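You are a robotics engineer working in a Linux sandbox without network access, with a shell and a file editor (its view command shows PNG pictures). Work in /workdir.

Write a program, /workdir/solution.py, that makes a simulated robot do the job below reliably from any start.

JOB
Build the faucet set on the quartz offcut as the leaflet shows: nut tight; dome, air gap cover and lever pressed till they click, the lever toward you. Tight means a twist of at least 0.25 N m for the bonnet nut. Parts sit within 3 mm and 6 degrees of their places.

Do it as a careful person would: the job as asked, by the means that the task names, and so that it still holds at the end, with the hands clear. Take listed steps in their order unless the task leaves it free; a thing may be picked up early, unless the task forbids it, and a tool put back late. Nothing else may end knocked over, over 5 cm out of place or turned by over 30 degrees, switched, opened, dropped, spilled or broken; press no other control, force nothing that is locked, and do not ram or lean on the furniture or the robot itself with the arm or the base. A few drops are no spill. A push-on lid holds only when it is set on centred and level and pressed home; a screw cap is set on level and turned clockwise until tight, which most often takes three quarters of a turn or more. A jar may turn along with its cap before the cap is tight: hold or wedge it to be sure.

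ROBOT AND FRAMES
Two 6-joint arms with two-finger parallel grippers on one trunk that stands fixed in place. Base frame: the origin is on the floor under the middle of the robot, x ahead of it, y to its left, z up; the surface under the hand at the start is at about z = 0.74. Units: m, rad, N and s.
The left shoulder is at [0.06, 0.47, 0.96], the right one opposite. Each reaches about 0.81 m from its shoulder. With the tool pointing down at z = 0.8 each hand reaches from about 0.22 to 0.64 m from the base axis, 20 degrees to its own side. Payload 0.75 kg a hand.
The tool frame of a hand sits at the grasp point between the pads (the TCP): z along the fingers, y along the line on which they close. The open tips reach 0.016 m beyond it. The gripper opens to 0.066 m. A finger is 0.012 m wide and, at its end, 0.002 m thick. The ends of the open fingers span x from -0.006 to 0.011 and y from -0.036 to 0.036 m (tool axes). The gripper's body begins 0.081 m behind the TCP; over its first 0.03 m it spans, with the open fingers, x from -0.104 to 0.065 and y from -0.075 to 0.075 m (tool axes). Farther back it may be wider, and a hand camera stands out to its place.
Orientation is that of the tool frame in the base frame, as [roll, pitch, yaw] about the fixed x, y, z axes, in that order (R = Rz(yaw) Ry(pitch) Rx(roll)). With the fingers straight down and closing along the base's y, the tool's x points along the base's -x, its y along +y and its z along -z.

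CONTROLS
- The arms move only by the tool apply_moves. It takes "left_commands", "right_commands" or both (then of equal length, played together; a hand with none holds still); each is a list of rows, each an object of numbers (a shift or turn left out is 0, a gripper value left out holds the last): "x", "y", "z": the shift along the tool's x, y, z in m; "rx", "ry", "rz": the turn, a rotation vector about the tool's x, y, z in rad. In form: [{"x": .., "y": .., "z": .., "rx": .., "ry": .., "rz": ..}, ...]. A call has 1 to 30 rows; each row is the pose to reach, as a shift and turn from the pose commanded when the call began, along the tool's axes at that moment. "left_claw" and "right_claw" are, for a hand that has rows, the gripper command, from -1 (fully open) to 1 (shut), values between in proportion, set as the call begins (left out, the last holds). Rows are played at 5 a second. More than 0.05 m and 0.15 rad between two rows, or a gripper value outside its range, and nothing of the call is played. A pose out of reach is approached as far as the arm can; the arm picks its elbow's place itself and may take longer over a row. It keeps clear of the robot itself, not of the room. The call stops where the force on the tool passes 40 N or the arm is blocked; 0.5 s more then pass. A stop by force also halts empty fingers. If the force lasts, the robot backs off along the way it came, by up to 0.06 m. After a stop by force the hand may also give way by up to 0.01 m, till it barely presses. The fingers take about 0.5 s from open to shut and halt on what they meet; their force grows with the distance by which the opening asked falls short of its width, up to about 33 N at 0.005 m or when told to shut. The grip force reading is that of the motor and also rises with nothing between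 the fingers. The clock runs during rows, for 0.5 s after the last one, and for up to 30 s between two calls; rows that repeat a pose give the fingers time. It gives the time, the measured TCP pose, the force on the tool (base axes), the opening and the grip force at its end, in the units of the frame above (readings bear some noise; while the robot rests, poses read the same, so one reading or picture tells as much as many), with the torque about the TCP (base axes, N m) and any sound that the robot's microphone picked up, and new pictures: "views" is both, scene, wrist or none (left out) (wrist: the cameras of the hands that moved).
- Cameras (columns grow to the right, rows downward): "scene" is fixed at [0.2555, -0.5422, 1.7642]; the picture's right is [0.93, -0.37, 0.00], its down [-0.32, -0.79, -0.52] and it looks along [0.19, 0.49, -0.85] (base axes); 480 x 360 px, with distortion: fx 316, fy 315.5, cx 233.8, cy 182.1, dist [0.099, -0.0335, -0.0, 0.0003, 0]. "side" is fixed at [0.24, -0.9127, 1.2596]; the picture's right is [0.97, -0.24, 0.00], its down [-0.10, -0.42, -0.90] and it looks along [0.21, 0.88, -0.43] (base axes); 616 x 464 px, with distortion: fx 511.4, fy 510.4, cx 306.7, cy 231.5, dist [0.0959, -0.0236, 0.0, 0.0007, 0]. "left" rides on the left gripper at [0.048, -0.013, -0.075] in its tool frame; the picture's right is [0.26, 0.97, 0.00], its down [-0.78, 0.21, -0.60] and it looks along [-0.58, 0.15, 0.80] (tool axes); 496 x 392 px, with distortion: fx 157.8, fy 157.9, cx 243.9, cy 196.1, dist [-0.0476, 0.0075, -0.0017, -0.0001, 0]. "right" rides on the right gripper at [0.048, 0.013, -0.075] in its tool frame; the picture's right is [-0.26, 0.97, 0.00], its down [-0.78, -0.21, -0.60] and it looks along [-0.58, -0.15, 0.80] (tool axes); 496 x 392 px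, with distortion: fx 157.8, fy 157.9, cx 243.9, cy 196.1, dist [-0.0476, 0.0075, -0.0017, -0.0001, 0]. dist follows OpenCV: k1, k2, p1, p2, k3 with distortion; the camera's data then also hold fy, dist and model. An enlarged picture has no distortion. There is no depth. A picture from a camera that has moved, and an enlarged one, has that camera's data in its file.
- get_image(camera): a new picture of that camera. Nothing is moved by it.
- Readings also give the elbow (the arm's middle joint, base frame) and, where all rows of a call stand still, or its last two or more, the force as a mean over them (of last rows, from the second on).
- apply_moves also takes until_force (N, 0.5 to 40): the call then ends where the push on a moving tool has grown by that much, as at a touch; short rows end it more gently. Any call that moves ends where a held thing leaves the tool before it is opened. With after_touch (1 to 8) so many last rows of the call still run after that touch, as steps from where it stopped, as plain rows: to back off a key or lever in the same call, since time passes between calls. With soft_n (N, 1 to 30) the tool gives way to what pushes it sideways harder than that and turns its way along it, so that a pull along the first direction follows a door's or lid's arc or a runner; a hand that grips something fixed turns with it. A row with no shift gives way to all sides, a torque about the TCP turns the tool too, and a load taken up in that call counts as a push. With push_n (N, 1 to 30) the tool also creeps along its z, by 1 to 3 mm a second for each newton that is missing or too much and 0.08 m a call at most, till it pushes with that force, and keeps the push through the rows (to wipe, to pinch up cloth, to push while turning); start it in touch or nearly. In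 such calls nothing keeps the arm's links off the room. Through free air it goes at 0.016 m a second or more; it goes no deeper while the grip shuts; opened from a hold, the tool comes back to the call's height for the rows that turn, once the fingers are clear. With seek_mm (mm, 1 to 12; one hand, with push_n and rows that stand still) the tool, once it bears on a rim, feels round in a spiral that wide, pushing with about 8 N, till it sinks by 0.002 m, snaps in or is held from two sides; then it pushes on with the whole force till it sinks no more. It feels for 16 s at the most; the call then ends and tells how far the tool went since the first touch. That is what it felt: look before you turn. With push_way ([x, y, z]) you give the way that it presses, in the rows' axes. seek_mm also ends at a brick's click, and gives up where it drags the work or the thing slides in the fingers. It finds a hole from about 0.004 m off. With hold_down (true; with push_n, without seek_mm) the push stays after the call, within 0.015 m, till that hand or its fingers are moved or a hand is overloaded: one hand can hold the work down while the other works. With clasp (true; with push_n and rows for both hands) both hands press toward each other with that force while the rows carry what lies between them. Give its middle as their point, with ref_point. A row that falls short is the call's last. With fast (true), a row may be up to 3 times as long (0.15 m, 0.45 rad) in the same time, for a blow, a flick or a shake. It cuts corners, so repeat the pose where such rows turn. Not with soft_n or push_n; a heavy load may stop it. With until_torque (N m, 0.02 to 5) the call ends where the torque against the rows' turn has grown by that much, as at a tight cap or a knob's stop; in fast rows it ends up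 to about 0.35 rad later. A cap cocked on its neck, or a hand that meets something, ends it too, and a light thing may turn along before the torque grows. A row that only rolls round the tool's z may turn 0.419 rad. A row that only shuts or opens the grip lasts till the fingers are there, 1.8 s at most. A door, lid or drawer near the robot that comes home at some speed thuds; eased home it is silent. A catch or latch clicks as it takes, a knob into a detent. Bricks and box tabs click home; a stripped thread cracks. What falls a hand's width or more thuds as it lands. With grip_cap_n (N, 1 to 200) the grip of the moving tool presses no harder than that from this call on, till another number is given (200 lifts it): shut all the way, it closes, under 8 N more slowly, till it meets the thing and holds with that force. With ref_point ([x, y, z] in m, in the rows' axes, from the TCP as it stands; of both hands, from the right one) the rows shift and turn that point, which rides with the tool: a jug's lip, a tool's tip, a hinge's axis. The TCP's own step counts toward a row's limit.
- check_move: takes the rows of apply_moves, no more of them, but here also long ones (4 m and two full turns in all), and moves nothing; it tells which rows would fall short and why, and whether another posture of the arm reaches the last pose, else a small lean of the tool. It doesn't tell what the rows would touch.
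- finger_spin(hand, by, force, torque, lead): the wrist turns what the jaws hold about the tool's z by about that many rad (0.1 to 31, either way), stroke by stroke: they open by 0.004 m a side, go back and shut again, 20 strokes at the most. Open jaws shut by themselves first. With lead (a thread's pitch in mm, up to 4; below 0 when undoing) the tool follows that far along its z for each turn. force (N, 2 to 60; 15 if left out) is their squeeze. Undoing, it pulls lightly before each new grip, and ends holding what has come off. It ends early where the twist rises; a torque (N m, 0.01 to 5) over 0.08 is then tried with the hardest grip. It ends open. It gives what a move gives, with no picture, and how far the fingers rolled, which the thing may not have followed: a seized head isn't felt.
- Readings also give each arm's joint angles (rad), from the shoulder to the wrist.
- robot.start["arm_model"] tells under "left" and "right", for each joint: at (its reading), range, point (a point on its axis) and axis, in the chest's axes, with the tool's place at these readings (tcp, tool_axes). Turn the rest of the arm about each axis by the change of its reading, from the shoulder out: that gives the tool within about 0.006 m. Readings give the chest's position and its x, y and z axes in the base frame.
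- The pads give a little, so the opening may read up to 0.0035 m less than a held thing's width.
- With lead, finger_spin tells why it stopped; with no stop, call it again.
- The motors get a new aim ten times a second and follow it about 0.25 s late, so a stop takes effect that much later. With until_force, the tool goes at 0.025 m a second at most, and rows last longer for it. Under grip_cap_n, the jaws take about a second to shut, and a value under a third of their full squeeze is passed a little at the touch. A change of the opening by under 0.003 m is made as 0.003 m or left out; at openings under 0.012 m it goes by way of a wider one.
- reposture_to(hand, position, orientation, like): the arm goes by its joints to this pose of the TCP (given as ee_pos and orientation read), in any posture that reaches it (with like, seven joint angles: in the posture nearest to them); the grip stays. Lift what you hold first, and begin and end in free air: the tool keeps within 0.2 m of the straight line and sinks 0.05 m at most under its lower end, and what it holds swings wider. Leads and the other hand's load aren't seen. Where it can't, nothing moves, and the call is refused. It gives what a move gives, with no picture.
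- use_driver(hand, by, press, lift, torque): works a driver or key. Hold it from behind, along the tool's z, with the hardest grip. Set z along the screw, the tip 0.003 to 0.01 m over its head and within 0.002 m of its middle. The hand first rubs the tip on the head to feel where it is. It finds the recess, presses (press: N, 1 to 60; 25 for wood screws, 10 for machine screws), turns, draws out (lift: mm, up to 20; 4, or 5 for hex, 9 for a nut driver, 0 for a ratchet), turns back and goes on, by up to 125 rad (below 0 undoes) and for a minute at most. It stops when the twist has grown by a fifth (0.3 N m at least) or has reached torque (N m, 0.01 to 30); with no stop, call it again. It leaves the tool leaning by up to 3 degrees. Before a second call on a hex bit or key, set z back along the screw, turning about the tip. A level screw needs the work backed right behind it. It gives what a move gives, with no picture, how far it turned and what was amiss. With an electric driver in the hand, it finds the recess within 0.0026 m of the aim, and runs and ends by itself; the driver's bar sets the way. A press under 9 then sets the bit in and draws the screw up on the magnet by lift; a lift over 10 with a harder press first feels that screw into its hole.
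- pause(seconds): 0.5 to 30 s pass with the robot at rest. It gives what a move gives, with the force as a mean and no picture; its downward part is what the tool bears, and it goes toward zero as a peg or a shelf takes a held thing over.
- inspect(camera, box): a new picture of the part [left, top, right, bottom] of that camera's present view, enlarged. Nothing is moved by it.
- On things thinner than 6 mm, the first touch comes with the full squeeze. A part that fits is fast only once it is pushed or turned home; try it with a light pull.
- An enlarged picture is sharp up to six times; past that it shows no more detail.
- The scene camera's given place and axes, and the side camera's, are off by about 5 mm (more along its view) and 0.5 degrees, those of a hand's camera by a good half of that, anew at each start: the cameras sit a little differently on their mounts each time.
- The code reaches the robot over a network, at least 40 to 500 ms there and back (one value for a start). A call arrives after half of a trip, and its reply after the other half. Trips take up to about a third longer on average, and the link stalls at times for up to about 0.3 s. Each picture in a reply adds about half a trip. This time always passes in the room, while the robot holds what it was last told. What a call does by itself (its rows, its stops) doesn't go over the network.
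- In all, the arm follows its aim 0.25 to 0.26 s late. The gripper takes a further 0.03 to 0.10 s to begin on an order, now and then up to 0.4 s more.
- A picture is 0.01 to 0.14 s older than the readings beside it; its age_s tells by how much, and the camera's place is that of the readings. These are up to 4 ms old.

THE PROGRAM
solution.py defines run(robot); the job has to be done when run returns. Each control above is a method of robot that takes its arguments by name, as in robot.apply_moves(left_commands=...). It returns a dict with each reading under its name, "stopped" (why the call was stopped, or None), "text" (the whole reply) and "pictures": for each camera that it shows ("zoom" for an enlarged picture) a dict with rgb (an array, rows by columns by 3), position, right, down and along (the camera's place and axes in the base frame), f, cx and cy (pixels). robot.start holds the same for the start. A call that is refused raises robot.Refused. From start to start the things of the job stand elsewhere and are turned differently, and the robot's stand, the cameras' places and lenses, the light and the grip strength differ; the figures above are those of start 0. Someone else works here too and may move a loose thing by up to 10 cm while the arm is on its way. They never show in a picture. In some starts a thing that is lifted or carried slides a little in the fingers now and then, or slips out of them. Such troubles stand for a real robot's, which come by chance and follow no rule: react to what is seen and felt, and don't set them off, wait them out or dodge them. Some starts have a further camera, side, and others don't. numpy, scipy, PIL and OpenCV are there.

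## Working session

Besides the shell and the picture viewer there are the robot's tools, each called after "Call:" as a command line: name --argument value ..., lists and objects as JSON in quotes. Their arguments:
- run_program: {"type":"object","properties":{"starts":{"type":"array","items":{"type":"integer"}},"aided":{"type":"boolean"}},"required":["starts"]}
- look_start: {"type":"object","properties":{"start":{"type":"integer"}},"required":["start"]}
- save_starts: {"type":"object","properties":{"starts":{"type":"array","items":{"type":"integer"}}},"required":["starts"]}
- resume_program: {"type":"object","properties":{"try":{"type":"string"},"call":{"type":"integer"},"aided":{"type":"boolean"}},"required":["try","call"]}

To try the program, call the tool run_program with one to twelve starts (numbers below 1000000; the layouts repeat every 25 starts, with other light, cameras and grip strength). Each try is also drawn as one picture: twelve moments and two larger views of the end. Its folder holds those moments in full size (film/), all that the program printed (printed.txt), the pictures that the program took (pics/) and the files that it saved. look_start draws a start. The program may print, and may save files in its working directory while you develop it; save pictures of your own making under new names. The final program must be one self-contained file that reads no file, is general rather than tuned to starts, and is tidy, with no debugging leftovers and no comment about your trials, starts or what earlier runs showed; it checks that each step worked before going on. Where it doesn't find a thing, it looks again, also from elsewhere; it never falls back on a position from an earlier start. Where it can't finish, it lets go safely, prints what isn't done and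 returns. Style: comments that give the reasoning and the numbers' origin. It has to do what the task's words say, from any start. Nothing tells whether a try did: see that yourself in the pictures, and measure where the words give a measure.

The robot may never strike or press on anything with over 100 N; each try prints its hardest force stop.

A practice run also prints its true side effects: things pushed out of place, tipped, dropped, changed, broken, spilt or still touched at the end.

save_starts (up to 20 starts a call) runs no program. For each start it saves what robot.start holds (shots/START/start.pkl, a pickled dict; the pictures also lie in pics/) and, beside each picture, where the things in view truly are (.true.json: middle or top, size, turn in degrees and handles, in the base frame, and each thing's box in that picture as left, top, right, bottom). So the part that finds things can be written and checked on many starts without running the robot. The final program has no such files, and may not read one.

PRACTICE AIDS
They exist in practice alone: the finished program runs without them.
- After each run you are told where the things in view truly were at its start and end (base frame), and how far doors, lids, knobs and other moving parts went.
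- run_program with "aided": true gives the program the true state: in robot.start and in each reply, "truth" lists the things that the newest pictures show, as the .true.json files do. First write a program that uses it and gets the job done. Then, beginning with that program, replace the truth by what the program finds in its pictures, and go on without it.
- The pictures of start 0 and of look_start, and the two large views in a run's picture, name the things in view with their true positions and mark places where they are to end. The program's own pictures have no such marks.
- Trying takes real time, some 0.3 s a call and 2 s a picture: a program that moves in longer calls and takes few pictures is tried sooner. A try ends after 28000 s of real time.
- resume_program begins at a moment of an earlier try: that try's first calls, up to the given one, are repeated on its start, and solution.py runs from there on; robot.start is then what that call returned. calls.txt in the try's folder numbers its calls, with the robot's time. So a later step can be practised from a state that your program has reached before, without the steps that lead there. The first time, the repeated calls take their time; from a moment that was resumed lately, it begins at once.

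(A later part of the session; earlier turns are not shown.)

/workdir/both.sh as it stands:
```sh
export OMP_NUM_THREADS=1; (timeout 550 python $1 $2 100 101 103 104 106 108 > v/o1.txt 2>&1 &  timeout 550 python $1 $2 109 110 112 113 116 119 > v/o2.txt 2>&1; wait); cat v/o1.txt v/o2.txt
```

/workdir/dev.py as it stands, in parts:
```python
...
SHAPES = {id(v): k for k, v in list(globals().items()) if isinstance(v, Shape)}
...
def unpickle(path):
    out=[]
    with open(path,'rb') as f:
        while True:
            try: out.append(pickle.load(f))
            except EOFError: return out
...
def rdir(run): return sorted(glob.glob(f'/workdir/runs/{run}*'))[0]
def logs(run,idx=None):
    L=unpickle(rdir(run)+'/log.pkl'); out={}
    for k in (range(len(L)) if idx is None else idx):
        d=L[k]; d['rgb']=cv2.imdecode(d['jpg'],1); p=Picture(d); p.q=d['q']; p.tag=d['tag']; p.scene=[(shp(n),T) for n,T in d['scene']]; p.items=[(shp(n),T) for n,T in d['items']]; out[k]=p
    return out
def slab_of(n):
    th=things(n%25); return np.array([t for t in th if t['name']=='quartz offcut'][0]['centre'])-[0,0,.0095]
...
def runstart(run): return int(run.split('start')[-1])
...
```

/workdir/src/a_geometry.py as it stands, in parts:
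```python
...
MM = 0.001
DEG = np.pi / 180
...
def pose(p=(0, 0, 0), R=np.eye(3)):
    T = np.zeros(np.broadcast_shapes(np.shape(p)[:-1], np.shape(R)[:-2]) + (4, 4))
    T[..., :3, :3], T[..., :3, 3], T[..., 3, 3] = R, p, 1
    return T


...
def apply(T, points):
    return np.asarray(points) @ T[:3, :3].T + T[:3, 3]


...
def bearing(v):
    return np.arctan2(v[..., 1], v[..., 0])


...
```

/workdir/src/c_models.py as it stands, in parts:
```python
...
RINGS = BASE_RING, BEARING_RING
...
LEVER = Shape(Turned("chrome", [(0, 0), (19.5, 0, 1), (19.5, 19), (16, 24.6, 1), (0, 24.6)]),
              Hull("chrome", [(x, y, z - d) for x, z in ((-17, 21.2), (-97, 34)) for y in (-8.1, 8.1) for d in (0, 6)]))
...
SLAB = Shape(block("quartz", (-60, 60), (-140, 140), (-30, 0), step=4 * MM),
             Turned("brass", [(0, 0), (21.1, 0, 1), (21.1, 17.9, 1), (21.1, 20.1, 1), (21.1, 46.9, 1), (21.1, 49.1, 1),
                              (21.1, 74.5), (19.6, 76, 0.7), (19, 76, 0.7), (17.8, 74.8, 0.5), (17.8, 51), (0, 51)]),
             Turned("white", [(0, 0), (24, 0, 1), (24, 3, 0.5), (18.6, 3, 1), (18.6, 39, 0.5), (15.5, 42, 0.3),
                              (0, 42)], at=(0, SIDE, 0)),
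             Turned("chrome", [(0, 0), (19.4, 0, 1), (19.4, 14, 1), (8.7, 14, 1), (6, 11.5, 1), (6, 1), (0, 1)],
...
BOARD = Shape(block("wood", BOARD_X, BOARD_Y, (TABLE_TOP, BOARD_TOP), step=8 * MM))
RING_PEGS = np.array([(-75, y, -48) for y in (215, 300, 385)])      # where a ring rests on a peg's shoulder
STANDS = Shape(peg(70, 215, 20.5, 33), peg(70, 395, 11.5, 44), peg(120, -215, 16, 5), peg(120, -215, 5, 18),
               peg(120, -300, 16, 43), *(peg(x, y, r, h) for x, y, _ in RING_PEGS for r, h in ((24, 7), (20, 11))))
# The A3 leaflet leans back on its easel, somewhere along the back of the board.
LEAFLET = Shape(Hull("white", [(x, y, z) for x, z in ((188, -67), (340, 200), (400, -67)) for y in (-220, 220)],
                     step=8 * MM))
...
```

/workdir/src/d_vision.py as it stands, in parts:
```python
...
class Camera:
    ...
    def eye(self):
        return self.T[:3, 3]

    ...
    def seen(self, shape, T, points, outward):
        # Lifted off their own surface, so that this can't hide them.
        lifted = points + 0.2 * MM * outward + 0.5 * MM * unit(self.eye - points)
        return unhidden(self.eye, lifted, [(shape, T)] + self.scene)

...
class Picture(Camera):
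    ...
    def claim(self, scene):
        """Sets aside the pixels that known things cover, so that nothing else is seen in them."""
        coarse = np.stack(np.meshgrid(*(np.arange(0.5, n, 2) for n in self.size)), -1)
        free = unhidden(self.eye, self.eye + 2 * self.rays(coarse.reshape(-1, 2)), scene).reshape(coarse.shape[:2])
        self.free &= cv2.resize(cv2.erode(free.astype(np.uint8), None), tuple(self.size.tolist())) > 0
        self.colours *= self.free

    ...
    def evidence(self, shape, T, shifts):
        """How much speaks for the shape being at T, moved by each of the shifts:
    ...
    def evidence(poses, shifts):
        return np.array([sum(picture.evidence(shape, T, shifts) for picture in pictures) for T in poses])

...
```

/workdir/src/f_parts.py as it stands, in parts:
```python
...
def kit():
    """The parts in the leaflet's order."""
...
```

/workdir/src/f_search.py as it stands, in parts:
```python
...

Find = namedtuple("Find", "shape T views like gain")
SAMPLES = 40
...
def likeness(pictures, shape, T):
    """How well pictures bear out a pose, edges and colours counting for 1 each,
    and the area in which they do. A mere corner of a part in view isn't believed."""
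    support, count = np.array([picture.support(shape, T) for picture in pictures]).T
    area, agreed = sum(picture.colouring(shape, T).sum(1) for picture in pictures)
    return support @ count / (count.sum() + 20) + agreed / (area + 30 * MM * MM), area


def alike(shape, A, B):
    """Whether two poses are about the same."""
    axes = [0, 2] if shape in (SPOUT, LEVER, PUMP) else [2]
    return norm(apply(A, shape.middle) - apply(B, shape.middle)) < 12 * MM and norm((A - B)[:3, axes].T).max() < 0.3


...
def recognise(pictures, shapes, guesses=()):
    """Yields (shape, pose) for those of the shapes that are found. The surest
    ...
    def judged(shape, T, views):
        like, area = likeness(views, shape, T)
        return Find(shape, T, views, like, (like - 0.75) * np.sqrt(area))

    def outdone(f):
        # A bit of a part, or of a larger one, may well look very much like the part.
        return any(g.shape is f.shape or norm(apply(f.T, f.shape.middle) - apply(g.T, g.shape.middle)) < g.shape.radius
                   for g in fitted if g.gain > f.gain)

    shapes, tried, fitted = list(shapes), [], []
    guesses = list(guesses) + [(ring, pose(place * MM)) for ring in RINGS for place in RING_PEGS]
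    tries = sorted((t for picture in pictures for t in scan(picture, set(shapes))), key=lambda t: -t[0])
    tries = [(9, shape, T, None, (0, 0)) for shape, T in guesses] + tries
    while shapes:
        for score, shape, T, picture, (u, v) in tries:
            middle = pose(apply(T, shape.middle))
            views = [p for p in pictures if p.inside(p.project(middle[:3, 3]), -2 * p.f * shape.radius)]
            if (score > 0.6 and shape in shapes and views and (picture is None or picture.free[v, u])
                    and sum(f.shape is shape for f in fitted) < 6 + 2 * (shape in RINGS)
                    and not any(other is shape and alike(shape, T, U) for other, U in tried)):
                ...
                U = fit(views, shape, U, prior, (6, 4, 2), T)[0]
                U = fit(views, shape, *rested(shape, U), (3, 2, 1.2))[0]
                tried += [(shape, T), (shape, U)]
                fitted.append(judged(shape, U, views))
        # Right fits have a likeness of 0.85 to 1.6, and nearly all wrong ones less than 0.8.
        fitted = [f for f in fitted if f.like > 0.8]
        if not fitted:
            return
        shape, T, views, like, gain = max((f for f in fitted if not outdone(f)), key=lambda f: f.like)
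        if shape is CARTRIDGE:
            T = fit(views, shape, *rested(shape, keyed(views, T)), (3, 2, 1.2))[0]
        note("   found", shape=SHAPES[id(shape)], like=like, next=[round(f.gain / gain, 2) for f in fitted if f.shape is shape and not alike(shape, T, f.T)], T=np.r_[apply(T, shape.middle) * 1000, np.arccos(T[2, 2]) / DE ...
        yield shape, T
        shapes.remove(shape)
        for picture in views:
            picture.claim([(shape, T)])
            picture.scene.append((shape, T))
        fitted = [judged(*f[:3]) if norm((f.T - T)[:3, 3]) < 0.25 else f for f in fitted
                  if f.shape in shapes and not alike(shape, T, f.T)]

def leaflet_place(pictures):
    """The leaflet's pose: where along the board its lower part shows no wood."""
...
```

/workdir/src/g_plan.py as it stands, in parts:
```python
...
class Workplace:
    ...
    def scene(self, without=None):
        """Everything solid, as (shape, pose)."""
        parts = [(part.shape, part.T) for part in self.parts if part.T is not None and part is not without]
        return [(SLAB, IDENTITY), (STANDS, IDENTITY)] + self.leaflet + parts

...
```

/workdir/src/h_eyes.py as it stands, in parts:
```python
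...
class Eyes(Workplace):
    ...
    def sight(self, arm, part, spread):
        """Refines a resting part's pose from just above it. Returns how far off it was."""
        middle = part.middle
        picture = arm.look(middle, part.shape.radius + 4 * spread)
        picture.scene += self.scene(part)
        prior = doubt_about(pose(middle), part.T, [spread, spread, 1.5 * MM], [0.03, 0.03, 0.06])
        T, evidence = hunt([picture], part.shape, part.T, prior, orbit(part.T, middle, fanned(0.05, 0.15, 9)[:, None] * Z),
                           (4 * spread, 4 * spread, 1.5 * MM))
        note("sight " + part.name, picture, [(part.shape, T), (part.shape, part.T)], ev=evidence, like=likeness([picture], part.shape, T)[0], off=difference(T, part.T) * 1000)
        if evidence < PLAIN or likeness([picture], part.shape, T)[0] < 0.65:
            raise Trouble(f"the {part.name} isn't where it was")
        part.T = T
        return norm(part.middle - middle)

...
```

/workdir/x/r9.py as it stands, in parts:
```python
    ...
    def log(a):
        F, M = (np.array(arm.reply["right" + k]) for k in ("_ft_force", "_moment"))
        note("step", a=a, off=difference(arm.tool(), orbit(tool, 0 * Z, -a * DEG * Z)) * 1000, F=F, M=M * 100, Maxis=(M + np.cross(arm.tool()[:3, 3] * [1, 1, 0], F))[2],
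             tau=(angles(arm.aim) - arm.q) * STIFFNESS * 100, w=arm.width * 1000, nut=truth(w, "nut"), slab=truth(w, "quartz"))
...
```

```bash
cd /workdir; python - <<'E'
import re
s=open('src/c_models.py').read()
s=s.replace('''RING_PEGS = np.array([(-75, y, -48) for y in (215, 300, 385)])      # where a ring rests on a peg's shoulder
''','''RING_PEGS = np.array([(-75, y, -48) for y in (215, 300, 385)])      # where a ring rests on a peg's shoulder
LEVER_PEG = np.array([120, -215, -50])
''')
open('src/c_models.py','w').write(s)
s=open('src/f_search.py').read()
s=s.replace('''    guesses = list(guesses) + [(ring, pose(place * MM)) for ring in RINGS for place in RING_PEGS]
''','''    guesses = list(guesses) + [(ring, pose(place * MM)) for ring in RINGS for place in RING_PEGS] + [(LEVER, pose(LEVER_PEG * MM))]
''')
open('src/f_search.py','w').write(s)
E
cat > t11.py <<'E'
from dev import *
import dev
run,name=sys.argv[1],sys.argv[2]; sh=globals()[name]
parts=kit()
d=rdir(run); U=unpickle(d+"/log.pkl"); idx=[k for k,e in enumerate(U) if "identify" in e["tag"]][:16]; del U
pics=list(logs(run,idx).values()); S=slab_of(runstart(run))
for p in pics: p.scene=p.scene[:1]+[(SLAB,np.eye(4))]; p.claim(p.scene)
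lf=leaflet_place(pics)
for p in pics: p.claim([(LEAFLET,lf)]); p.scene+=[(LEAFLET,lf),(STANDS,np.eye(4))]
ol=likeness; seen=set()
def lk(views,shape,T):
    l,a=ol(views,shape,T)
    k=(id(shape),T.tobytes(),round(l,2))
    if k not in seen and (shape is sh or l>0.8):
        seen.add(k)
        ev=[v.evidence(shape,T,np.zeros((1,3)))[0] for v in views]
        print('  ',SHAPES[id(shape)],(apply(T,shape.middle)*1000).round(),'tilt %.0f yaw %.0f like %.2f area %.0f gain %.1f'%(np.arccos(min(1,T[2,2]))/DEG,bearing(T[:3,0])/DEG,l,a*1e6,(l-.75)*np.sqrt(a)*1000),'ev %.1f'%sum(ev),len(views))
    return l,a
dev.likeness=lk
for s,T in recognise(pics,[p.shape for p in parts]): print('FOUND',SHAPES[id(s)],(apply(T,s.middle)*1000).round())
E
OMP_NUM_THREADS=1 timeout 300 python t11.py 015_start138 COVER > v/o1.txt 2>&1 & OMP_NUM_THREADS=1 timeout 300 python t9.py 015_start129 015_start133 015_start135 > v/o2.txt 2>&1; wait; cat v/o1.txt v/o2.txt
```

```text
   BASE_RING [-75. 215. -43.] tilt 1 yaw -0 like 1.43 area 2113 gain 31.1 ev 20.8 6
   BASE_RING [-75. 300. -48.] tilt 0 yaw 0 like 1.35 area 1714 gain 25.0 ev 18.2 5
   BASE_RING [-75. 385. -49.] tilt 1 yaw 0 like 1.34 area 1254 gain 20.8 ev 12.6 4
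   BEARING_RING [-75. 214. -39.] tilt 2 yaw 0 like 0.96 area 2780 gain 11.1 ev 14.5 6
   BEARING_RING [-75. 300. -44.] tilt 1 yaw 0 like 1.59 area 2202 gain 39.6 ev 12.9 5
   BEARING_RING [-75. 384. -45.] tilt 1 yaw 0 like 1.61 area 1545 gain 33.9 ev 8.4 4
   NUT [-140. -146.  -42.] tilt 1 yaw -9 like 1.29 area 8574 gain 50.3 ev 29.2 7
   BEARING_RING [-72. 296. -48.] tilt 4 yaw 0 like 1.29 area 2057 gain 24.3 ev 9.6 5
   BEARING_RING [-75. 384. -45.] tilt 1 yaw 0 like 1.61 area 1545 gain 33.9 ev 8.4 4
   NUT [-140. -146.  -42.] tilt 1 yaw -149 like 1.29 area 8600 gain 50.3 ev 29.2 7
   BEARING_RING [-75. 384. -45.] tilt 1 yaw 0 like 1.61 area 1544 gain 33.8 ev 8.4 4
   NUT [-140. -146.  -42.] tilt 1 yaw 84 like 1.29 area 8581 gain 50.3 ev 29.5 7
   BEARING_RING [-75. 300. -44.] tilt 1 yaw 0 like 1.59 area 2202 gain 39.6 ev 12.9 5
   BEARING_RING [-75. 300. -44.] tilt 1 yaw 0 like 1.59 area 2202 gain 39.6 ev 12.9 5
   NUT [-140. -146.  -42.] tilt 1 yaw 148 like 1.30 area 8589 gain 50.6 ev 29.1 7
   LEVER [  45. -251.  -37.] tilt 1 yaw 96 like 1.22 area 6892 gain 38.9 ev 34.7 10
   NUT [-140. -146.  -42.] tilt 1 yaw 32 like 1.29 area 8600 gain 50.3 ev 29.2 7
   NUT [-140. -146.  -43.] tilt 44 yaw -140 like 0.95 area 8035 gain 18.3 ev 14.3 7
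   COVER [245. 265. -44.] tilt 177 yaw -167 like 1.19 area 2848 gain 23.4 ev 12.7 9
   BASE_RING [-75. 385. -49.] tilt 1 yaw 0 like 1.34 area 1254 gain 20.7 ev 12.6 4
   COVER [ 215. -277.  -43.] tilt 86 yaw -68 like 0.96 area 9964 gain 20.9 ev 17.7 9
   LEVER [  44. -243.  -27.] tilt 162 yaw 94 like 0.92 area 8010 gain 15.6 ev 15.3 10
   DOME [ -88. -348.  -47.] tilt 2 yaw -3 like 1.20 area 2553 gain 22.8 ev 10.3 7
   CARTRIDGE [-137.  -54.  -18.] tilt 2 yaw -11 like 1.19 area 5148 gain 31.7 ev 14.5 6
   DOME [ -88. -348.  -47.] tilt 2 yaw 129 like 1.21 area 2551 gain 23.0 ev 10.3 7
   BASE_RING [-75. 385. -49.] tilt 1 yaw 0 like 1.34 area 1254 gain 20.8 ev 12.6 4
   DOME [ -88. -348.  -47.] tilt 2 yaw -143 like 1.21 area 2539 gain 23.0 ev 10.3 7
   BASE_RING [-75. 385. -49.] tilt 1 yaw 0 like 1.34 area 1254 gain 20.8 ev 12.6 4
   BASE_RING [-75. 300. -48.] tilt 0 yaw 0 like 1.35 area 1714 gain 25.0 ev 18.2 5
   COVER [ 215. -277.  -44.] tilt 92 yaw -85 like 0.78 area 4544 gain 2.2 ev 15.6 9
   BASE_RING [-75. 385. -49.] tilt 1 yaw 0 like 1.34 area 1254 gain 20.8 ev 12.6 4
   DOME [ -88. -348.  -47.] tilt 2 yaw 55 like 1.20 area 2547 gain 22.8 ev 10.3 7
   LEVER [  42. -252.  -31.] tilt 121 yaw 85 like 0.81 area 2375 gain 2.9 ev 18.8 10
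   COVER [-84. 384. -24.] tilt 179 yaw 165 like 0.45 area 2831 gain -15.7 ev 5.3 4
   COVER [ -85. -353.  -35.] tilt 18 yaw 13 like 0.53 area 2485 gain -11.0 ev 3.3 7
   SPOUT [166. 245. -24.] tilt 2 yaw 11 like 1.03 area 3658 gain 17.2 ev 32.3 9
   COVER [ 215. -277.  -43.] tilt 86 yaw 11 like 0.96 area 9775 gain 21.2 ev 17.6 9
FOUND BEARING_RING [-75. 300. -44.]
   BEARING_RING [-75. 384. -45.] tilt 1 yaw 0 like 1.61 area 1545 gain 33.9 ev 8.4 4
   BEARING_RING [-75. 384. -45.] tilt 1 yaw 0 like 1.61 area 1545 gain 33.9 ev 8.4 4
   BASE_RING [-75. 385. -49.] tilt 1 yaw 0 like 1.34 area 1254 gain 20.8 ev 12.6 4
   BASE_RING [-75. 215. -43.] tilt 1 yaw -0 like 1.43 area 2113 gain 31.1 ev 20.8 6
   DOME [ -88. -348.  -47.] tilt 2 yaw 3 like 1.20 area 2547 gain 22.9 ev 10.3 7
   LEVER [  48. -252.  -43.] tilt 150 yaw 93 like 0.83 area 10382 gain 8.0 ev 16.2 10
   COVER [-127. -378.  -25.] tilt 1 yaw 22 like 0.30 area 3079 gain -24.7 ev 3.5 6
   COVER [-111.  411.  -29.] tilt 178 yaw 179 like 0.32 area 2902 gain -23.1 ev 4.2 4
   COVER [  18. -263.  -40.] tilt 32 yaw -5 like 0.17 area 4890 gain -40.3 ev 1.5 8
FOUND BEARING_RING [-75. 384. -45.]
   BASE_RING [-75. 215. -43.] tilt 1 yaw -0 like 1.43 area 2113 gain 31.1 ev 20.8 6
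   BASE_RING [-75. 215. -43.] tilt 1 yaw -0 like 1.43 area 2113 gain 31.1 ev 20.8 6
   BASE_RING [-75. 215. -43.] tilt 1 yaw 0 like 1.43 area 2113 gain 31.1 ev 20.8 6
   LEVER [  46. -255.  -36.] tilt 5 yaw -82 like 0.84 area 7876 gain 8.0 ev 10.8 10
   COVER [ -66. -543.  -48.] tilt 90 yaw -65 like 0.39 area 4064 gain -22.6 ev 1.9 4
   COVER [  35. -229.  -46.] tilt 89 yaw 160 like 0.56 area 5428 gain -14.3 ev 4.1 9
   COVER [245. 264. -44.] tilt 4 yaw 13 like 0.40 area 2335 gain -17.1 ev 12.0 9
   SPOUT [166. 245. -24.] tilt 2 yaw 11 like 1.03 area 3658 gain 17.2 ev 32.3 9
FOUND BASE_RING [-75. 215. -43.]
   COVER [  37. -228.  -36.] tilt 120 yaw -119 like 0.26 area 6042 gain -38.5 ev 6.6 9
   COVER [  36. -230.  -34.] tilt 55 yaw -102 like 0.61 area 2642 gain -7.0 ev 5.8 9
   COVER [  38. -224.  -49.] tilt 90 yaw 151 like 0.37 area 8314 gain -34.5 ev 5.6 9
FOUND NUT [-140. -146.  -42.]
   CARTRIDGE [-137.  -54.  -18.] tilt 2 yaw -11 like 1.09 area 5148 gain 24.5 ev 14.5 6
   LEVER [  48. -252.  -43.] tilt 149 yaw 93 like 0.83 area 10370 gain 7.6 ev 16.5 10
   COVER [ -88. -351.  -37.] tilt 91 yaw -150 like 0.48 area 2801 gain -14.4 ev 1.9 7
   COVER [109. 225. -58.] tilt 91 yaw -69 like 0.27 area 3991 gain -30.4 ev 1.2 7
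   COVER [ -87. -538.  -45.] tilt 91 yaw -159 like 0.31 area 3399 gain -25.6 ev 2.1 4
FOUND LEVER [  45. -251.  -37.]
   PUMP [  61. -433.  -51.] tilt 41 yaw -17 like 0.85 area 2271 gain 4.8 ev 14.4 7
   COVER [ -85. -532.  -42.] tilt 93 yaw -56 like 0.36 area 3646 gain -23.3 ev 1.5 4
   COVER [ -90. -355.  -30.] tilt 89 yaw -101 like 0.41 area 2439 gain -16.9 ev 1.5 7
   COVER [110. 196. -27.] tilt 68 yaw 178 like 0.20 area 1409 gain -20.5 ev 1.4 7
FOUND DOME [ -88. -348.  -47.]
   COVER [ -50. -529.  -44.] tilt 67 yaw 71 like 0.32 area 2036 gain -19.3 ev 2.2 4
   COVER [ 99. 225. -33.] tilt 74 yaw -106 like 0.43 area 2451 gain -15.9 ev 2.1 7
   COVER [107. 226. -37.] tilt 97 yaw 124 like 0.43 area 3888 gain -19.8 ev 3.1 7
FOUND COVER [245. 265. -44.]
   SPOUT [166. 245. -24.] tilt 2 yaw 11 like 0.89 area 3281 gain 8.1 ev 28.9 9
   SPOUT [166. 245. -24.] tilt 2 yaw 11 like 0.89 area 3281 gain 8.1 ev 28.9 9
FOUND CARTRIDGE [-136.  -55.  -18.]
FOUND SPOUT [166. 245. -24.]
FOUND PUMP [  61. -433.  -51.]
129 58s 10 uppe d2 t1|uppe d2 t2|nut d1 t0|base d1 t1|air d2 t1|cart d1 t-0|spou d3 t1|dome d1 t3|leve d2 t-0|soap d1 t2
133 51s 10 uppe d2 t2|uppe d2 t0|nut d1 t-1|base d1 t1|cart d1 t-1|air d2 t1|spou d3 t-0|leve d3 t1|dome d11 t8 !!!|soap d2 t0
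135 50s 10 uppe d1 t1|uppe d2 t1|base d0 t1|nut d2 t1|cart d3 t1|dome d1 t6|leve d2 t1|spou d1 t-0|air d2 t-1|soap d3 t3
```

```bash
cd /workdir; python - <<'E'
s=open('src/f_search.py').read()
s=s.replace('''        like, area = likeness(views, shape, T)
        return Find(shape, T, views, like, (like - 0.75) * np.sqrt(area))
''','''        like = likeness(views, shape, T)
        return Find(shape, T, views, like, (like - 0.75) * sum(p.evidence(shape, T, np.zeros((1, 3)))[0] for p in views))
''')
s=s.replace('''    """How well pictures bear out a pose, edges and colours counting for 1 each,
    and the area in which they do. A mere corner of a part in view isn't believed."""''','''    """How well pictures bear out a pose, edges and colours counting for 1 each.
    A mere corner of a part in view isn't believed."""''')
s=s.replace("agreed / (area + 30 * MM * MM), area\n","agreed / (area + 30 * MM * MM)\n")
open('src/f_search.py','w').write(s)
s=open('src/h_eyes.py').read()
s=s.replace("likeness([picture], part.shape, T)[0]","likeness([picture], part.shape, T)")
open('src/h_eyes.py','w').write(s)
E
grep -n "likeness" src/*.py | cut -c1-150
export OMP_NUM_THREADS=1; timeout 560 python t9.py 015_start125 015_start126 015_start128 015_start129 015_start131 015_start133 > v/o1.txt 2>&1 & timeout 560 python t9.py 015_start134 015_start135 015_start138 015_start141 015_start144 > v/o2.txt 2>&1; wait; cat v/o1.txt v/o2.txt
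```

```text
src/f_search.py:97:def likeness(pictures, shape, T):
src/f_search.py:151:        like = likeness(views, shape, T)
src/f_search.py:176:        # Right fits have a likeness of 0.85 to 1.6, and nearly all wrong ones less than 0.8.
src/h_eyes.py:152:        note("sight " + part.name, picture, [(part.shape, T), (part.shape, part.T)], ev=evidence, like=likeness([picture], part.shap
src/h_eyes.py:153:        if evidence < PLAIN or likeness([picture], part.shape, T) < 0.65:
125 76s 10 uppe d2 t2|uppe d2 t1|nut d2 t1|base d2 t1|spou d1 t-0|dome d2 t3|cart d2 t1|air d2 t0|leve d2 t2|soap d3 t-0
126 79s 10 nut d1 t0|cart d2 t2|leve d1 t2|air d2 t1|base d85 t1 !!!|uppe d1 t1|spou d6 t2|dome d1 t1|soap d2 t1|uppe d85 t8 !!!
128 70s 10 uppe d1 t1|uppe d1 t1|nut d0 t1|base d1 t1|cart d2 t1|air d1 t1|dome d0 t4|spou d3 t-1|leve d1 t-0|soap d3 t2
129 78s 10 nut d1 t0|base d1 t1|uppe d2 t1|uppe d2 t2|air d2 t1|cart d1 t-0|spou d3 t1|dome d1 t3|leve d2 t-0|soap d1 t2
131 76s 10 base d0 t0|uppe d1 t1|uppe d2 t2|nut d3 t2|air d3 t1|cart d1 t-0|spou d2 t1|dome d3 t1|leve d3 t2|soap d5 t3
133 69s 10 uppe d2 t2|uppe d2 t0|nut d1 t-1|base d1 t1|cart d1 t-1|air d2 t1|spou d3 t-0|leve d3 t1|dome d11 t8 !!!|soap d2 t0
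134 65s 10 uppe d1 t1|nut d1 t-0|cart d1 t1|base d170 t1 !!!|air d2 t1|dome d0 t3|spou d1 t-0|leve d1 t-0|soap d3 t1|uppe d85 t2 !!!
135 66s 10 base d0 t1|uppe d1 t1|uppe d2 t1|nut d2 t1|cart d3 t1|dome d1 t6|leve d2 t1|spou d1 t-0|air d2 t-1|soap d3 t3
138 66s 10 base d1 t1|uppe d1 t1|uppe d1 t1|nut d2 t1|leve d2 t1|dome d2 t2|cart d2 t1|spou d3 t1|air d4 t-4|soap d2 t-2
141 74s 10 uppe d3 t1|uppe d2 t2|nut d1 t0|cart d0 t0|base d3 t2|dome d1 t5|spou d3 t0|soap d2 t1|air d3 t-5|leve d1 t2
144 76s 10 uppe d1 t1|base d0 t1|nut d2 t2|leve d1 t1|spou d2 t-0|uppe d1 t1|air d2 t1|cart d1 t0|soap d3 t-1|dome d2 t-10 !!!
```

```bash
cd /workdir; cat src/e_arm.py; bash both.sh t2.py 01
```

```text
# ----------------------------------------------------------------------------
# An arm's kinematics, in a frame at its shoulder. The joints are waist,
# shoulder, elbow, forearm roll, wrist pitch and tool roll, with the right
# arm's signs for both arms.
# ----------------------------------------------------------------------------

# From robot.start["arm_model"]: the upper arm runs 0.3 m with a 0.06 m crank.
UPPER, CRANK, FOREARM, HAND = np.hypot(0.3, 0.06), np.arctan2(0.06, 0.3), 0.3, 0.1997
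# Joint stiffness (N m a rad), from the lag and the force read in pressing on the table.
STIFFNESS = np.array([43.0, 265, 227, 78, 37, 10.4])
PARKED = np.array([0, -0.45, 1.95, 0, 1.5, 0])      # straight ahead, drawn in, fingers down


def links(q):
    """For joint angles (..., 6): the joints' points and axes, and the tool's pose."""
    waist = spin(Z, q[..., 0])
    fore = waist @ spin(Y, q[..., 1] + q[..., 2])
    rolled = fore @ spin(Z, q[..., 3])
    hand = rolled @ spin(Y, q[..., 4]) @ spin(Z, q[..., 5])
    elbow = UPPER * (waist @ spin(Y, q[..., 1] + CRANK))[..., 2]
    wrist = elbow + FOREARM * fore[..., 2]
    points = [0 * elbow, 0 * elbow, elbow, wrist, wrist, wrist]
    axes = [waist[..., 2], waist[..., 1], waist[..., 1], fore[..., 2], rolled[..., 1], hand[..., 2]]
    return np.stack(points, -2), np.stack(axes, -2), pose(wrist + HAND * hand[..., 2], hand)


def angles(T):
    """Joint angles for tool poses (..., 4, 4), elbow up and wrist bent down."""
    wrist = T[..., :3, 3] - HAND * T[..., :3, 2]
    bend = np.arccos(np.clip((norm(wrist) ** 2 - UPPER ** 2 - FOREARM ** 2) / (2 * UPPER * FOREARM), -1, 1))
    lean = np.arctan2(norm(wrist[..., :2]), wrist[..., 2]) - np.arctan2(
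        FOREARM * np.sin(bend), UPPER + FOREARM * np.cos(bend))
    M = (spin(Z, bearing(wrist)) @ spin(Y, lean + bend)).swapaxes(-1, -2) @ T[..., :3, :3]
    return np.stack([bearing(wrist), lean - CRANK, bend + CRANK, bearing(M[..., 2]),
                     np.arccos(np.clip(M[..., 2, 2], -1, 1)), np.arctan2(M[..., 2, 1], -M[..., 2, 0])], -1)


def pointing(azimuth, tilt, roll=0.0):
    """The tool's axes with the fingers leaning from straight down toward an azimuth."""
    return spin(Z, azimuth) @ spin(Y, np.pi - np.asarray(tilt)) @ spin(Z, roll)


def leverage(q):
    """Each joint's torque (N m) from the arm's weight, taken as 0.8 kg at the
    elbow, at the wrist and in the middle of the hand."""
    points, axes, T = links(q)
    wrist = points[..., 3, :]
    torque = np.zeros(q.shape)
    for place, joints in (points[..., 2, :], 2), (wrist, 3), ((wrist + T[..., :3, 3]) / 2, 5):
        torque[..., :joints] += np.sum(axes * np.cross(place[..., None, :] - points, -7.85 * Z), -1)[..., :joints]
    return torque


def awkwardness(q):
    """A cost for postures: nothing in the easy range, endless out of bounds.

    The bounds keep 0.1 rad inside the joints' ranges, and away from the
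    stretched elbow and the straight wrist, where the arm moves erratically.
    """
    low, easy_low = np.array([[-1.6, -1.2, 0.68, -2.6, 0.22, -2.95], [-1.4, -0.9, 1.05, -1.2, 0.55, -2.5]])
    high, easy_high = np.array([[1.6, 1.12, 2.75, 2.6, 2.09, 2.95], [1.4, 0.95, 2.4, 1.2, 1.85, 2.5]])
    excess = np.maximum(np.maximum((easy_low - q) / (easy_low - low), (q - easy_high) / (high - easy_high)), 0)
    return np.where(excess.max(-1) > 1, np.inf, (excess ** 2).sum(-1))


# ----------------------------------------------------------------------------
# An arm. All poses outside this class are in the slab's frame.
# ----------------------------------------------------------------------------

class Arm:
    """One arm, moved by its joint angles.

    Two kinds of error are taken out here. The readings are off the truth by
    what `terms` holds, which is found from pictures of the slab and of the
    fingertips. And each joint lags behind its aim, by an amount that depends
    on the way it last moved.
    """

    # The terms: the shoulder's place and turn; offsets of the five joints after
    # the waist; sag of four joints (rad a N m); the camera's shift and turn on
    # its mount. Their spreads follow the task's figures for these errors.
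    SPREAD = np.r_[0.1, 0.1, 0.01, 0.004, 0.004, 0.2, 0.008, 0.008, 0.045, 0.045, 0.045,
                   0.0005, 0.0012, 0.003, 0.005, [0.003] * 3, [0.005] * 3]

    def __init__(self, robot, side):
        self.robot, self.side = robot, side
        start = robot.start
        self.root = pose(np.add(start["chest position"], start["arm_model"][side]["point"][1]))
        self.lens, self.clicks = start["pictures"][side], 0
        self.take(start)
        self.mount = inverse(self.root @ self.read) @ Picture(self.lens).T
        self.palm = palm(np.sign(self.mount[1, 3]))
        self.aim, self.spring, self.grip = self.read, np.zeros(6), WIDEST
        self.sightings, self.tips = [], None
        self.assume(IDENTITY)

    def take(self, reply):
        self.reply = reply
        self.read = inverse(self.root) @ pose(
            reply[self.side + "_ee_pos"], Rotation.from_euler("xyz", reply[self.side + "_orientation"]).as_matrix())
        self.q, self.width = angles(self.read), reply[self.side + "_width"]
        self.clicks += "snap" in str(reply.get("heard"))

    @property
    def parked(self):
        return np.abs(self.q - PARKED).max() < 0.1

    # Calibration

    def assume(self, slab):
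        """Starts the calibration from a rough pose of the slab in the base frame."""
        self.expected = np.r_[difference(inverse(slab) @ self.root, IDENTITY), np.zeros(15)]
        self.terms, self.sightings = self.expected, []
        self.covariance = np.diag(self.SPREAD ** 2)

    def reframe(self, slab):
        """Takes a new pose of the slab for the frame."""
        change = np.r_[difference(inverse(slab) @ self.base, IDENTITY) - self.terms[:6], np.zeros(15)]
        self.terms, self.expected = self.terms + change, self.expected + change

    @property
    def base(self):
        return pose(self.terms[:3], rot(self.terms[3:6]))

    @staticmethod
    def slack(q, terms):
        """True joint angles less those read."""
        return np.r_[0, terms[6:11]] + np.r_[0, terms[11:15], 0] * leverage(q)

    def tool(self, q=None, terms=None):
        """Where the tool truly is at these readings."""
        q, terms = self.q if q is None else q, self.terms if terms is None else terms
        return pose(terms[:3], rot(terms[3:6])) @ links(q + self.slack(q, terms))[2]

    def seat(self, terms):
        """The camera in the tool's frame."""
        return moved(self.mount, terms[15:18], terms[18:])

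    def camera(self, q=None):
        return self.tool(q) @ self.seat(self.terms)

    def joints(self, T):
        """The readings at which the tool truly is at T."""
        true = angles(inverse(self.base) @ T)
        return true - self.slack(true - self.slack(true, self.terms), self.terms)

    def learn(self, picture, T, information, tips=False):
        """Adds a fitted pose of the slab (or of the fingertips) and solves for the terms anew."""
        # What the terms leave unexplained: about 0.4 mm and 0.1 degrees at the camera.
        lever = np.eye(6)
        lever[:3, 3:] = np.cross(np.eye(3), T[:3, 3] - picture.eye).T
        covariance = np.linalg.inv(information) + lever @ np.linalg.inv(doubt(0.4 * MM, 0.002)) @ lever.T
        sighting = picture.q, inverse(picture.T) @ T, np.linalg.cholesky(np.linalg.inv(covariance)).T
        if tips:
            self.tips = sighting
        else:
            self.sightings.append(sighting)

        def misfits(terms):
            rows = [self.tips[2] @ difference(self.seat(terms) @ self.tips[1], IDENTITY)]
            if self.sightings:
                q, seen, scale = map(np.array, zip(*self.sightings))
                slab = self.tool(q, terms) @ self.seat(terms) @ seen
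                rows.extend((scale @ np.hstack([slab[:, :3, 3], rotvec(slab)])[..., None])[..., 0])
            return np.array(rows)

        prior = np.diag(self.SPREAD ** -2.0)
        for robust in False, False, True, True:
            misfit = misfits(self.terms)
            J = np.array([(misfits(self.terms + 1e-6 * e) - misfit).ravel() / 1e-6 for e in np.eye(21)]).T
            # A picture that was fitted wrongly loses its say.
            weight = np.repeat(1 / (1 + robust * (norm(misfit) / 4) ** 4), 6)
            self.covariance = np.linalg.inv(prior + J.T @ (weight[:, None] * J))
            self.terms = self.terms - self.covariance @ (J.T @ (weight * misfit.ravel())
                                                         + prior @ (self.terms - self.expected))

    # Moving

    @staticmethod
    def lag(q, way):
        """Aim less reading for joints that have just moved the given way (rad):
        friction and uncompensated weight, measured over moves in free air."""
        torque = leverage(q)
        half = np.array([0.003, 0.007, 0.010, 0.004, 0.0045, 0.007]) + np.abs(torque) * [0, 0.0005, 0, 0, 0, 0]
        return way * half - torque * [0, 0.0021, 0.002, 0, 0.003, 0]

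    def synchronise(self):
        """Makes the commanded pose, from which all rows count, a known one."""
        aim, T = self.read, self.root @ self.read
        self.take(self.robot.reposture_to(hand=self.side, position=T[:3, 3].tolist(),
                                          orientation=Rotation.from_matrix(T[:3, :3]).as_euler("xyz").tolist()))
        self.aim, self.spring = aim, np.zeros(6)

    def play(self, aims, opening=None, may_stop=False, **options):
        """Plays commanded tool poses as rows."""
        if opening is not None:
            self.grip = opening
            options[self.side + "_claw"] = float(np.clip(1 - 2 * opening / WIDEST, -1, 1))
        while len(aims):
            # A call takes 30 rows, and a rotation vector flips at half a turn.
            rows = inverse(self.aim) @ aims[:30]
            rows = rows[:max(1, np.cumprod(norm(rotvec(rows)) < 2.8).sum())]
            batch, aims = aims[:len(rows)], aims[len(rows):]
            options[self.side + "_commands"] = [dict(zip(("x", "y", "z", "rx", "ry", "rz"), row)) for row in
                                                np.hstack([rows[:, :3, 3], rotvec(rows)]).tolist()]
            self.take(self.robot.apply_moves(**options))
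            # After a stop the robot takes the measured pose for the commanded one.
            self.aim = batch[-1]
            if self.reply["stopped"]:
                self.aim, self.spring = self.read, np.zeros(6)
                if may_stop:
                    return
                raise Trouble(self.reply["stopped"])

    def follow(self, corners, speed=0.2, force=(0, 0, 0), rest=0, **options):
        """Goes through the given readings, along straight lines in joint space.

        The joints are springs: aiming past a pose by just their deflections
        gives the tool a chosen force there (N) without tipping it.
        """
        q, aim = self.q, angles(self.aim)
        # More than twice the friction is a push on something, which isn't to build up.
        lag, path = np.clip(aim - q - self.spring, self.lag(q, -2), self.lag(q, 2)), []
        for corner in corners:
            step = corner - q
            way = np.sign(step)
            # A joint that already pulls harder than expected keeps its pull over
            # a small step; one that hardly has to move isn't reversed.
            gap = self.lag(corner, way) - lag
            lag = lag + gap * np.clip(np.abs(step) / np.where(gap * way > 0, 0.0015, 0.04), 0, 1)
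            self.spring = self.deflection(corner, force)
            goal = corner + lag + self.spring
            probe = links(np.linspace(aim, goal, 9))[2]
            turns = norm(rotvec(inverse(probe[:-1]) @ probe[1:]))
            # Five rows a second; a row may turn 0.15 rad.
            count = 8 * max(norm(np.diff(probe[:, :3, 3], axis=0)).max() * 5 / speed, turns.max() / min(0.13, speed))
            path.extend(np.linspace(aim, goal, 1 + max(1, int(np.ceil(count))))[1:])
            q, aim = corner, goal
        self.play(links(np.array(path + [aim] * rest))[2], **options)

    def bear(self, force=(0, 0, 0), twist=(0, 0, 0), way=0):
        """Bears on what the tool touches with a force and a twist. Only joints
        that are given a way to move are pulled against their friction, which
        counts toward the 40 N stop."""
        self.spring = self.deflection(self.q, force, twist)
        aim, goal = angles(self.aim), self.q + self.lag(self.q, way) + self.spring
        rows = 2 + int(norm(difference(links(goal)[2], self.aim) * [1, 1, 1, 0.1, 0.1, 0.1]) / 0.012)
        self.play(links(np.vstack([np.linspace(aim, goal, rows)[1:], goal]))[2], may_stop=True)

    def deflection(self, q, force, twist=(0, 0, 0)):
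        points, axes, T = links(q)
        return (np.cross(axes, apply(T, PAD) - points) @ (force @ self.base[:3, :3]) + axes @ (twist @ self.base[:3, :3])) / STIFFNESS

    def line(self, T):
        """Readings along the straight way from here to T, a centimetre or 6 degrees apart."""
        here = self.tool()
        way = difference(T, here)
        steps = np.linspace(0, 1, 2 + int(max(norm(way[:3]) / 0.01, norm(way[3:]) / 0.1)))[1:, None]
        return self.joints(moved(here, steps * way[:3], steps * way[3:]))

    def settle(self, T, within=1 * MM, tries=5):
        """Repeats a move till the tool is at T; upright, twice the error is allowed."""
        for _ in range(tries):
            if norm(difference(T, self.tool()) * [1, 1, 0.5, 0.05, 0.05, 0.05]) < within:
                return True
            self.follow([self.joints(T)], speed=0.04, rest=1)
        return False

    def set_grip(self, opening, rows=3, **options):
        self.play(np.array([self.aim] * rows), opening, **options)

    # Seeing

    def find_tips(self):
        """Ties the camera to the open fingertips."""
        picture = self.look(apply(self.tool(), [3 * MM, 0, 5 * MM]), 0.04)
        picture.T, picture.scene = self.mount, []
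        T, information = fit([picture], TIPS, IDENTITY, doubt(3 * MM, 0.005), (16, 10, 6, 3, 1.5))
        note("tips", picture, [(TIPS, T)], support=picture.support(TIPS, T), off=difference(T, IDENTITY) * 1000)
        self.learn(picture, T, information, tips=True)

    def look(self, point, radius):
        """An enlarged picture round a point, posed by the calibration."""
        x = apply(inverse(self.camera()), point)
        flat = x[:2] / max(x[2], 0.01)
        k1, k2 = self.lens["dist"][:2]
        square = min(flat @ flat, 4)
        size = np.array(self.lens["rgb"].shape[1::-1])
        middle = flat * (1 + k1 * square + k2 * square ** 2) * self.lens["f"] + [self.lens["cx"], self.lens["cy"]]
        # Past six times there is no more detail.
        half = size * np.clip(radius / norm(x) * (1 + square) ** 0.75 * self.lens["f"] / size[1], 1 / 12, 1 / 2)
        middle = np.clip(middle, half, size - half)
        box = np.r_[middle - half, middle + half].round().astype(int).tolist()
        picture = Picture(self.robot.inspect(camera=self.side, box=box)["pictures"]["zoom"])
        # The joints creep on at rest, so the picture's own place is the latest reading.
        self.read = pose((inverse(self.root) @ picture.T @ inverse(self.mount))[:3, 3], self.read[:3, :3])
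        picture.q = self.q = angles(self.read)
        picture.T = self.camera()
        picture.scene = [(fingers(round(self.width / MM)), self.tool())]
        return picture
100 70s 305MB 10 -25 nut d1 t2 | cover d1 t0 | ring d86 t5 !!! | ring d3 t1 | dome d2 t3 | lever d3 t3 y-0 | spout d4 t0 y-0 | cartr d1 t1 y1 | pump d2 t-1 | ring d85 t3 !!!
101 58s 307MB 10 -10 nut d1 t1 | lever d1 t0 y1 | ring d85 t1 !!! | ring d3 t2 | cover d2 t1 | cartr d3 t1 y11 | spout d4 t1 y-1 | dome d1 t-3 | pump d2 t3 | ring d87 t1 !!!
103 57s 322MB 10 -25 ring d1 t0 | ring d1 t2 | ring d1 t1 | nut d1 t-1 | cartr d2 t1 y0 | cover d2 t1 | lever d3 t1 y1 | dome d2 t2 | spout d4 t-1 y-0 | pump d4 t2
104 65s 331MB 10 -25 nut d1 t1 | ring d1 t0 | ring d1 t3 | ring d1 t0 | cartr d1 t-1 | cover d2 t1 | spout d2 t1 y0 | lever d3 t0 y-0 | dome d2 t6 | pump d1 t3
106 63s 331MB 10 -25 ring d1 t3 | ring d2 t1 | nut d2 t2 | ring d2 t0 | cover d3 t1 | spout d2 t1 y1 | dome d5 t2 | lever d3 t2 y-1 | cartr d3 t-4 | pump d6 t-0
108 56s 331MB 10 -105 ring d2 t2 | ring d1 t1 | nut d1 t0 | ring d2 t0 | cartr d1 t-0 | pump d3 t2 | cover d1 t0 | spout d3 t0 y3 | lever d2 t-1 y0 | dome d12 t6 !!!
109 74s 307MB 10 -25 nut d2 t-0 | ring d1 t4 | ring d2 t1 | cartr d2 t0 y-2 | cover d0 t0 | ring d1 t1 | dome d1 t3 | pump d3 t3 | lever d2 t1 y-0 | spout d4 t0 y0
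110 63s 326MB 10 -5 ring d2 t4 | ring d1 t1 | nut d2 t-1 | ring d1 t2 | lever d2 t-0 y0 | spout d1 t1 y-0 | cartr d1 t1 y2 | dome d1 t3 | pump d3 t1 | cover d7 t-14 !!!
112 57s 326MB 10 -25 ring d0 t1 | ring d1 t1 | nut d0 t-1 | ring d0 t1 | cartr d1 t0 | cover d3 t1 | spout d1 t-1 y-0 | lever d2 t-1 y0 | pump d2 t1 | dome d1 t-3
113 64s 326MB 10 -25 ring d2 t4 | ring d2 t1 | nut d1 t1 | lever d2 t1 y0 | ring d1 t0 | dome d2 t3 | cartr d1 t0 y-1 | spout d3 t0 y-0 | cover d4 t-6 | pump d3 t-3
116 51s 326MB 10 -25 nut d1 t2 | ring d86 t1 !!! | ring d2 t1 | cartr d1 t1 y-7 | pump d2 t0 | spout d3 t-1 y2 | cover d5 t-6 | dome d1 t7 | lever d1 t3 y-1 | ring d85 t1 !!!
119 67s 326MB 10 -25 nut d2 t2 | ring d1 t1 | lever d1 t0 y1 | cover d2 t1 | spout d1 t-0 y-0 | ring d1 t2 | ring d1 t0 | cartr d2 t1 y6 | pump d2 t-1 | dome d2 t-13 !!!
```

```bash
cd /workdir; python - <<'E'
s=open('src/f_search.py').read()
s=s.replace('''        like = likeness(views, shape, T)
        return Find(shape, T, views, like, (like - 0.75) * sum(p.evidence(shape, T, np.zeros((1, 3)))[0] for p in views))
''','''        return Find(shape, T, views, likeness(views, shape, T), sum(p.evidence(shape, T, np.zeros((1, 3)))[0] for p in views))
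''')
s=s.replace("for g in fitted if g.gain > f.gain)","for g in fitted if g.evidence > 1.8 * abs(f.evidence))")
s=s.replace('"shape T views like gain"','"shape T views like evidence"')
s=s.replace("shape, T, views, like, gain = max(","shape, T, views, like, evidence = max(")
s=s.replace("like=like, next=[round(f.gain / gain, 2) for f in fitted if f.shape is shape and not alike(shape, T, f.T)]","like=like, ev=evidence, next=[round(f.like, 2) for f in fitted if f.shape is shape and not alike(shape, T, f.T)]")
open('src/f_search.py','w').write(s)
E
export OMP_NUM_THREADS=1; timeout 560 python t9.py 015_start125 015_start126 015_start128 015_start129 015_start131 015_start133 > v/o1.txt 2>&1 & timeout 560 python t9.py 015_start134 015_start135 015_start138 015_start141 015_start144 > v/o2.txt 2>&1; wait; cat v/o1.txt v/o2.txt
```

```text
125 77s 10 uppe d2 t2|uppe d2 t1|nut d2 t1|base d2 t1|spou d1 t-0|dome d2 t3|cart d2 t1|air d2 t0|leve d2 t2|soap d3 t-0
126 78s 10 nut d1 t0|uppe d3 t4|uppe d1 t1|cart d2 t2|leve d1 t2|air d2 t1|spou d6 t2|dome d1 t1|base d3 t3|soap d2 t1
128 69s 10 uppe d1 t1|uppe d1 t1|nut d0 t1|base d1 t1|cart d2 t1|air d1 t1|dome d0 t4|spou d3 t-1|leve d1 t-0|soap d3 t2
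129 82s 10 uppe d2 t2|uppe d2 t1|nut d1 t0|base d1 t1|air d2 t1|cart d1 t-0|spou d3 t1|dome d1 t3|leve d2 t-0|soap d1 t2
131 81s 10 uppe d2 t2|uppe d1 t1|base d0 t0|nut d3 t2|air d3 t1|cart d1 t-0|spou d2 t1|dome d3 t1|leve d3 t2|soap d5 t3
133 73s 10 uppe d2 t0|uppe d2 t2|nut d1 t-1|base d1 t1|cart d1 t-1|air d2 t1|spou d3 t-0|leve d3 t1|dome d11 t8 !!!|soap d2 t0
134 68s 10 uppe d1 t1|uppe d1 t1|nut d1 t-0|cart d1 t1|air d2 t1|dome d0 t3|base d1 t1|spou d1 t-0|leve d1 t-0|soap d2 t1
135 66s 10 uppe d2 t1|uppe d1 t1|base d0 t1|nut d2 t1|cart d3 t1|dome d1 t6|leve d2 t1|spou d1 t-0|air d2 t-1|soap d3 t3
138 66s 10 uppe d1 t1|uppe d1 t1|base d1 t1|nut d2 t1|leve d2 t1|dome d2 t2|cart d2 t1|spou d3 t1|air d4 t-4|soap d2 t-2
141 78s 10 uppe d3 t1|uppe d2 t2|nut d1 t0|cart d0 t0|base d3 t2|dome d1 t5|spou d5 t1|soap d2 t1|air d3 t-5|leve d5 t157 !!!
144 81s 10 uppe d1 t1|base d0 t1|nut d2 t2|leve d1 t1|spou d2 t-0|uppe d1 t1|air d2 t1|cart d1 t0|soap d3 t-1|dome d2 t-10 !!!
```

```bash
cd /workdir; bash both.sh t2.py 01
```

```text
100 74s 305MB 10 -25 ring d3 t1 | ring d4 t4 | nut d1 t2 | cover d1 t0 | dome d2 t3 | ring d3 t0 | lever d3 t3 y-0 | spout d4 t0 y-0 | cartr d1 t1 y1 | pump d3 t-1
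101 61s 310MB 10 -10 ring d3 t2 | nut d1 t1 | ring d2 t3 | lever d1 t0 y1 | cover d2 t1 | cartr d3 t1 y11 | ring d3 t1 | spout d4 t1 y-1 | dome d1 t-4 | pump d2 t3
103 64s 330MB 10 -25 ring d1 t1 | ring d1 t2 | ring d1 t0 | nut d1 t-1 | cartr d2 t1 y0 | cover d2 t1 | lever d3 t1 y1 | dome d2 t2 | spout d4 t-1 y-0 | pump d4 t2
104 72s 330MB 10 -25 ring d1 t0 | nut d2 t1 | ring d1 t3 | ring d1 t0 | cartr d1 t-1 | cover d2 t1 | spout d2 t1 y0 | lever d3 t0 y-0 | dome d2 t6 | pump d1 t3
106 73s 330MB 10 -25 ring d1 t3 | nut d2 t2 | ring d2 t0 | ring d2 t1 | cover d3 t1 | spout d2 t1 y1 | dome d5 t2 | lever d3 t2 y-1 | cartr d3 t-4 | pump d6 t-0
108 67s 331MB 10 -105 ring d1 t1 | ring d2 t2 | nut d1 t0 | ring d2 t0 | cartr d1 t-0 | pump d3 t2 | cover d1 t0 | spout d3 t0 y3 | lever d2 t-1 y0 | dome d12 t6 !!!
109 78s 310MB 10 -25 ring d2 t1 | nut d2 t-0 | ring d1 t4 | cartr d2 t0 y-2 | cover d0 t0 | ring d1 t1 | dome d1 t3 | pump d3 t3 | lever d2 t1 y-0 | spout d4 t0 y0
110 67s 327MB 10 -5 ring d1 t1 | ring d2 t4 | nut d2 t-1 | ring d1 t2 | lever d2 t-0 y0 | spout d1 t1 y-0 | cartr d1 t1 y2 | dome d1 t3 | pump d3 t1 | cover d7 t-14 !!!
112 62s 327MB 10 -25 ring d0 t1 | ring d1 t1 | nut d0 t-1 | ring d0 t1 | cartr d1 t0 | cover d3 t1 | spout d1 t-1 y-0 | lever d2 t-1 y0 | pump d2 t2 | dome d1 t-3
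113 66s 327MB 10 -25 ring d2 t4 | nut d2 t1 | lever d2 t1 y0 | ring d1 t0 | ring d2 t1 | dome d2 t3 | cartr d1 t0 y-1 | spout d3 t0 y-0 | cover d4 t-6 | pump d3 t-3
116 60s 327MB 10 -25 ring d2 t2 | ring d2 t1 | nut d1 t2 | ring d2 t1 | cartr d1 t1 y-7 | pump d2 t0 | spout d3 t-1 y2 | cover d5 t-6 | dome d1 t7 | lever d1 t3 y-1
119 80s 328MB 10 -25 nut d2 t2 | ring d0 t0 | lever d1 t0 y1 | cover d2 t1 | spout d1 t-0 y-0 | ring d1 t0 | ring d1 t2 | cartr d2 t1 y6 | pump d2 t-1 | dome d2 t-13 !!!
```

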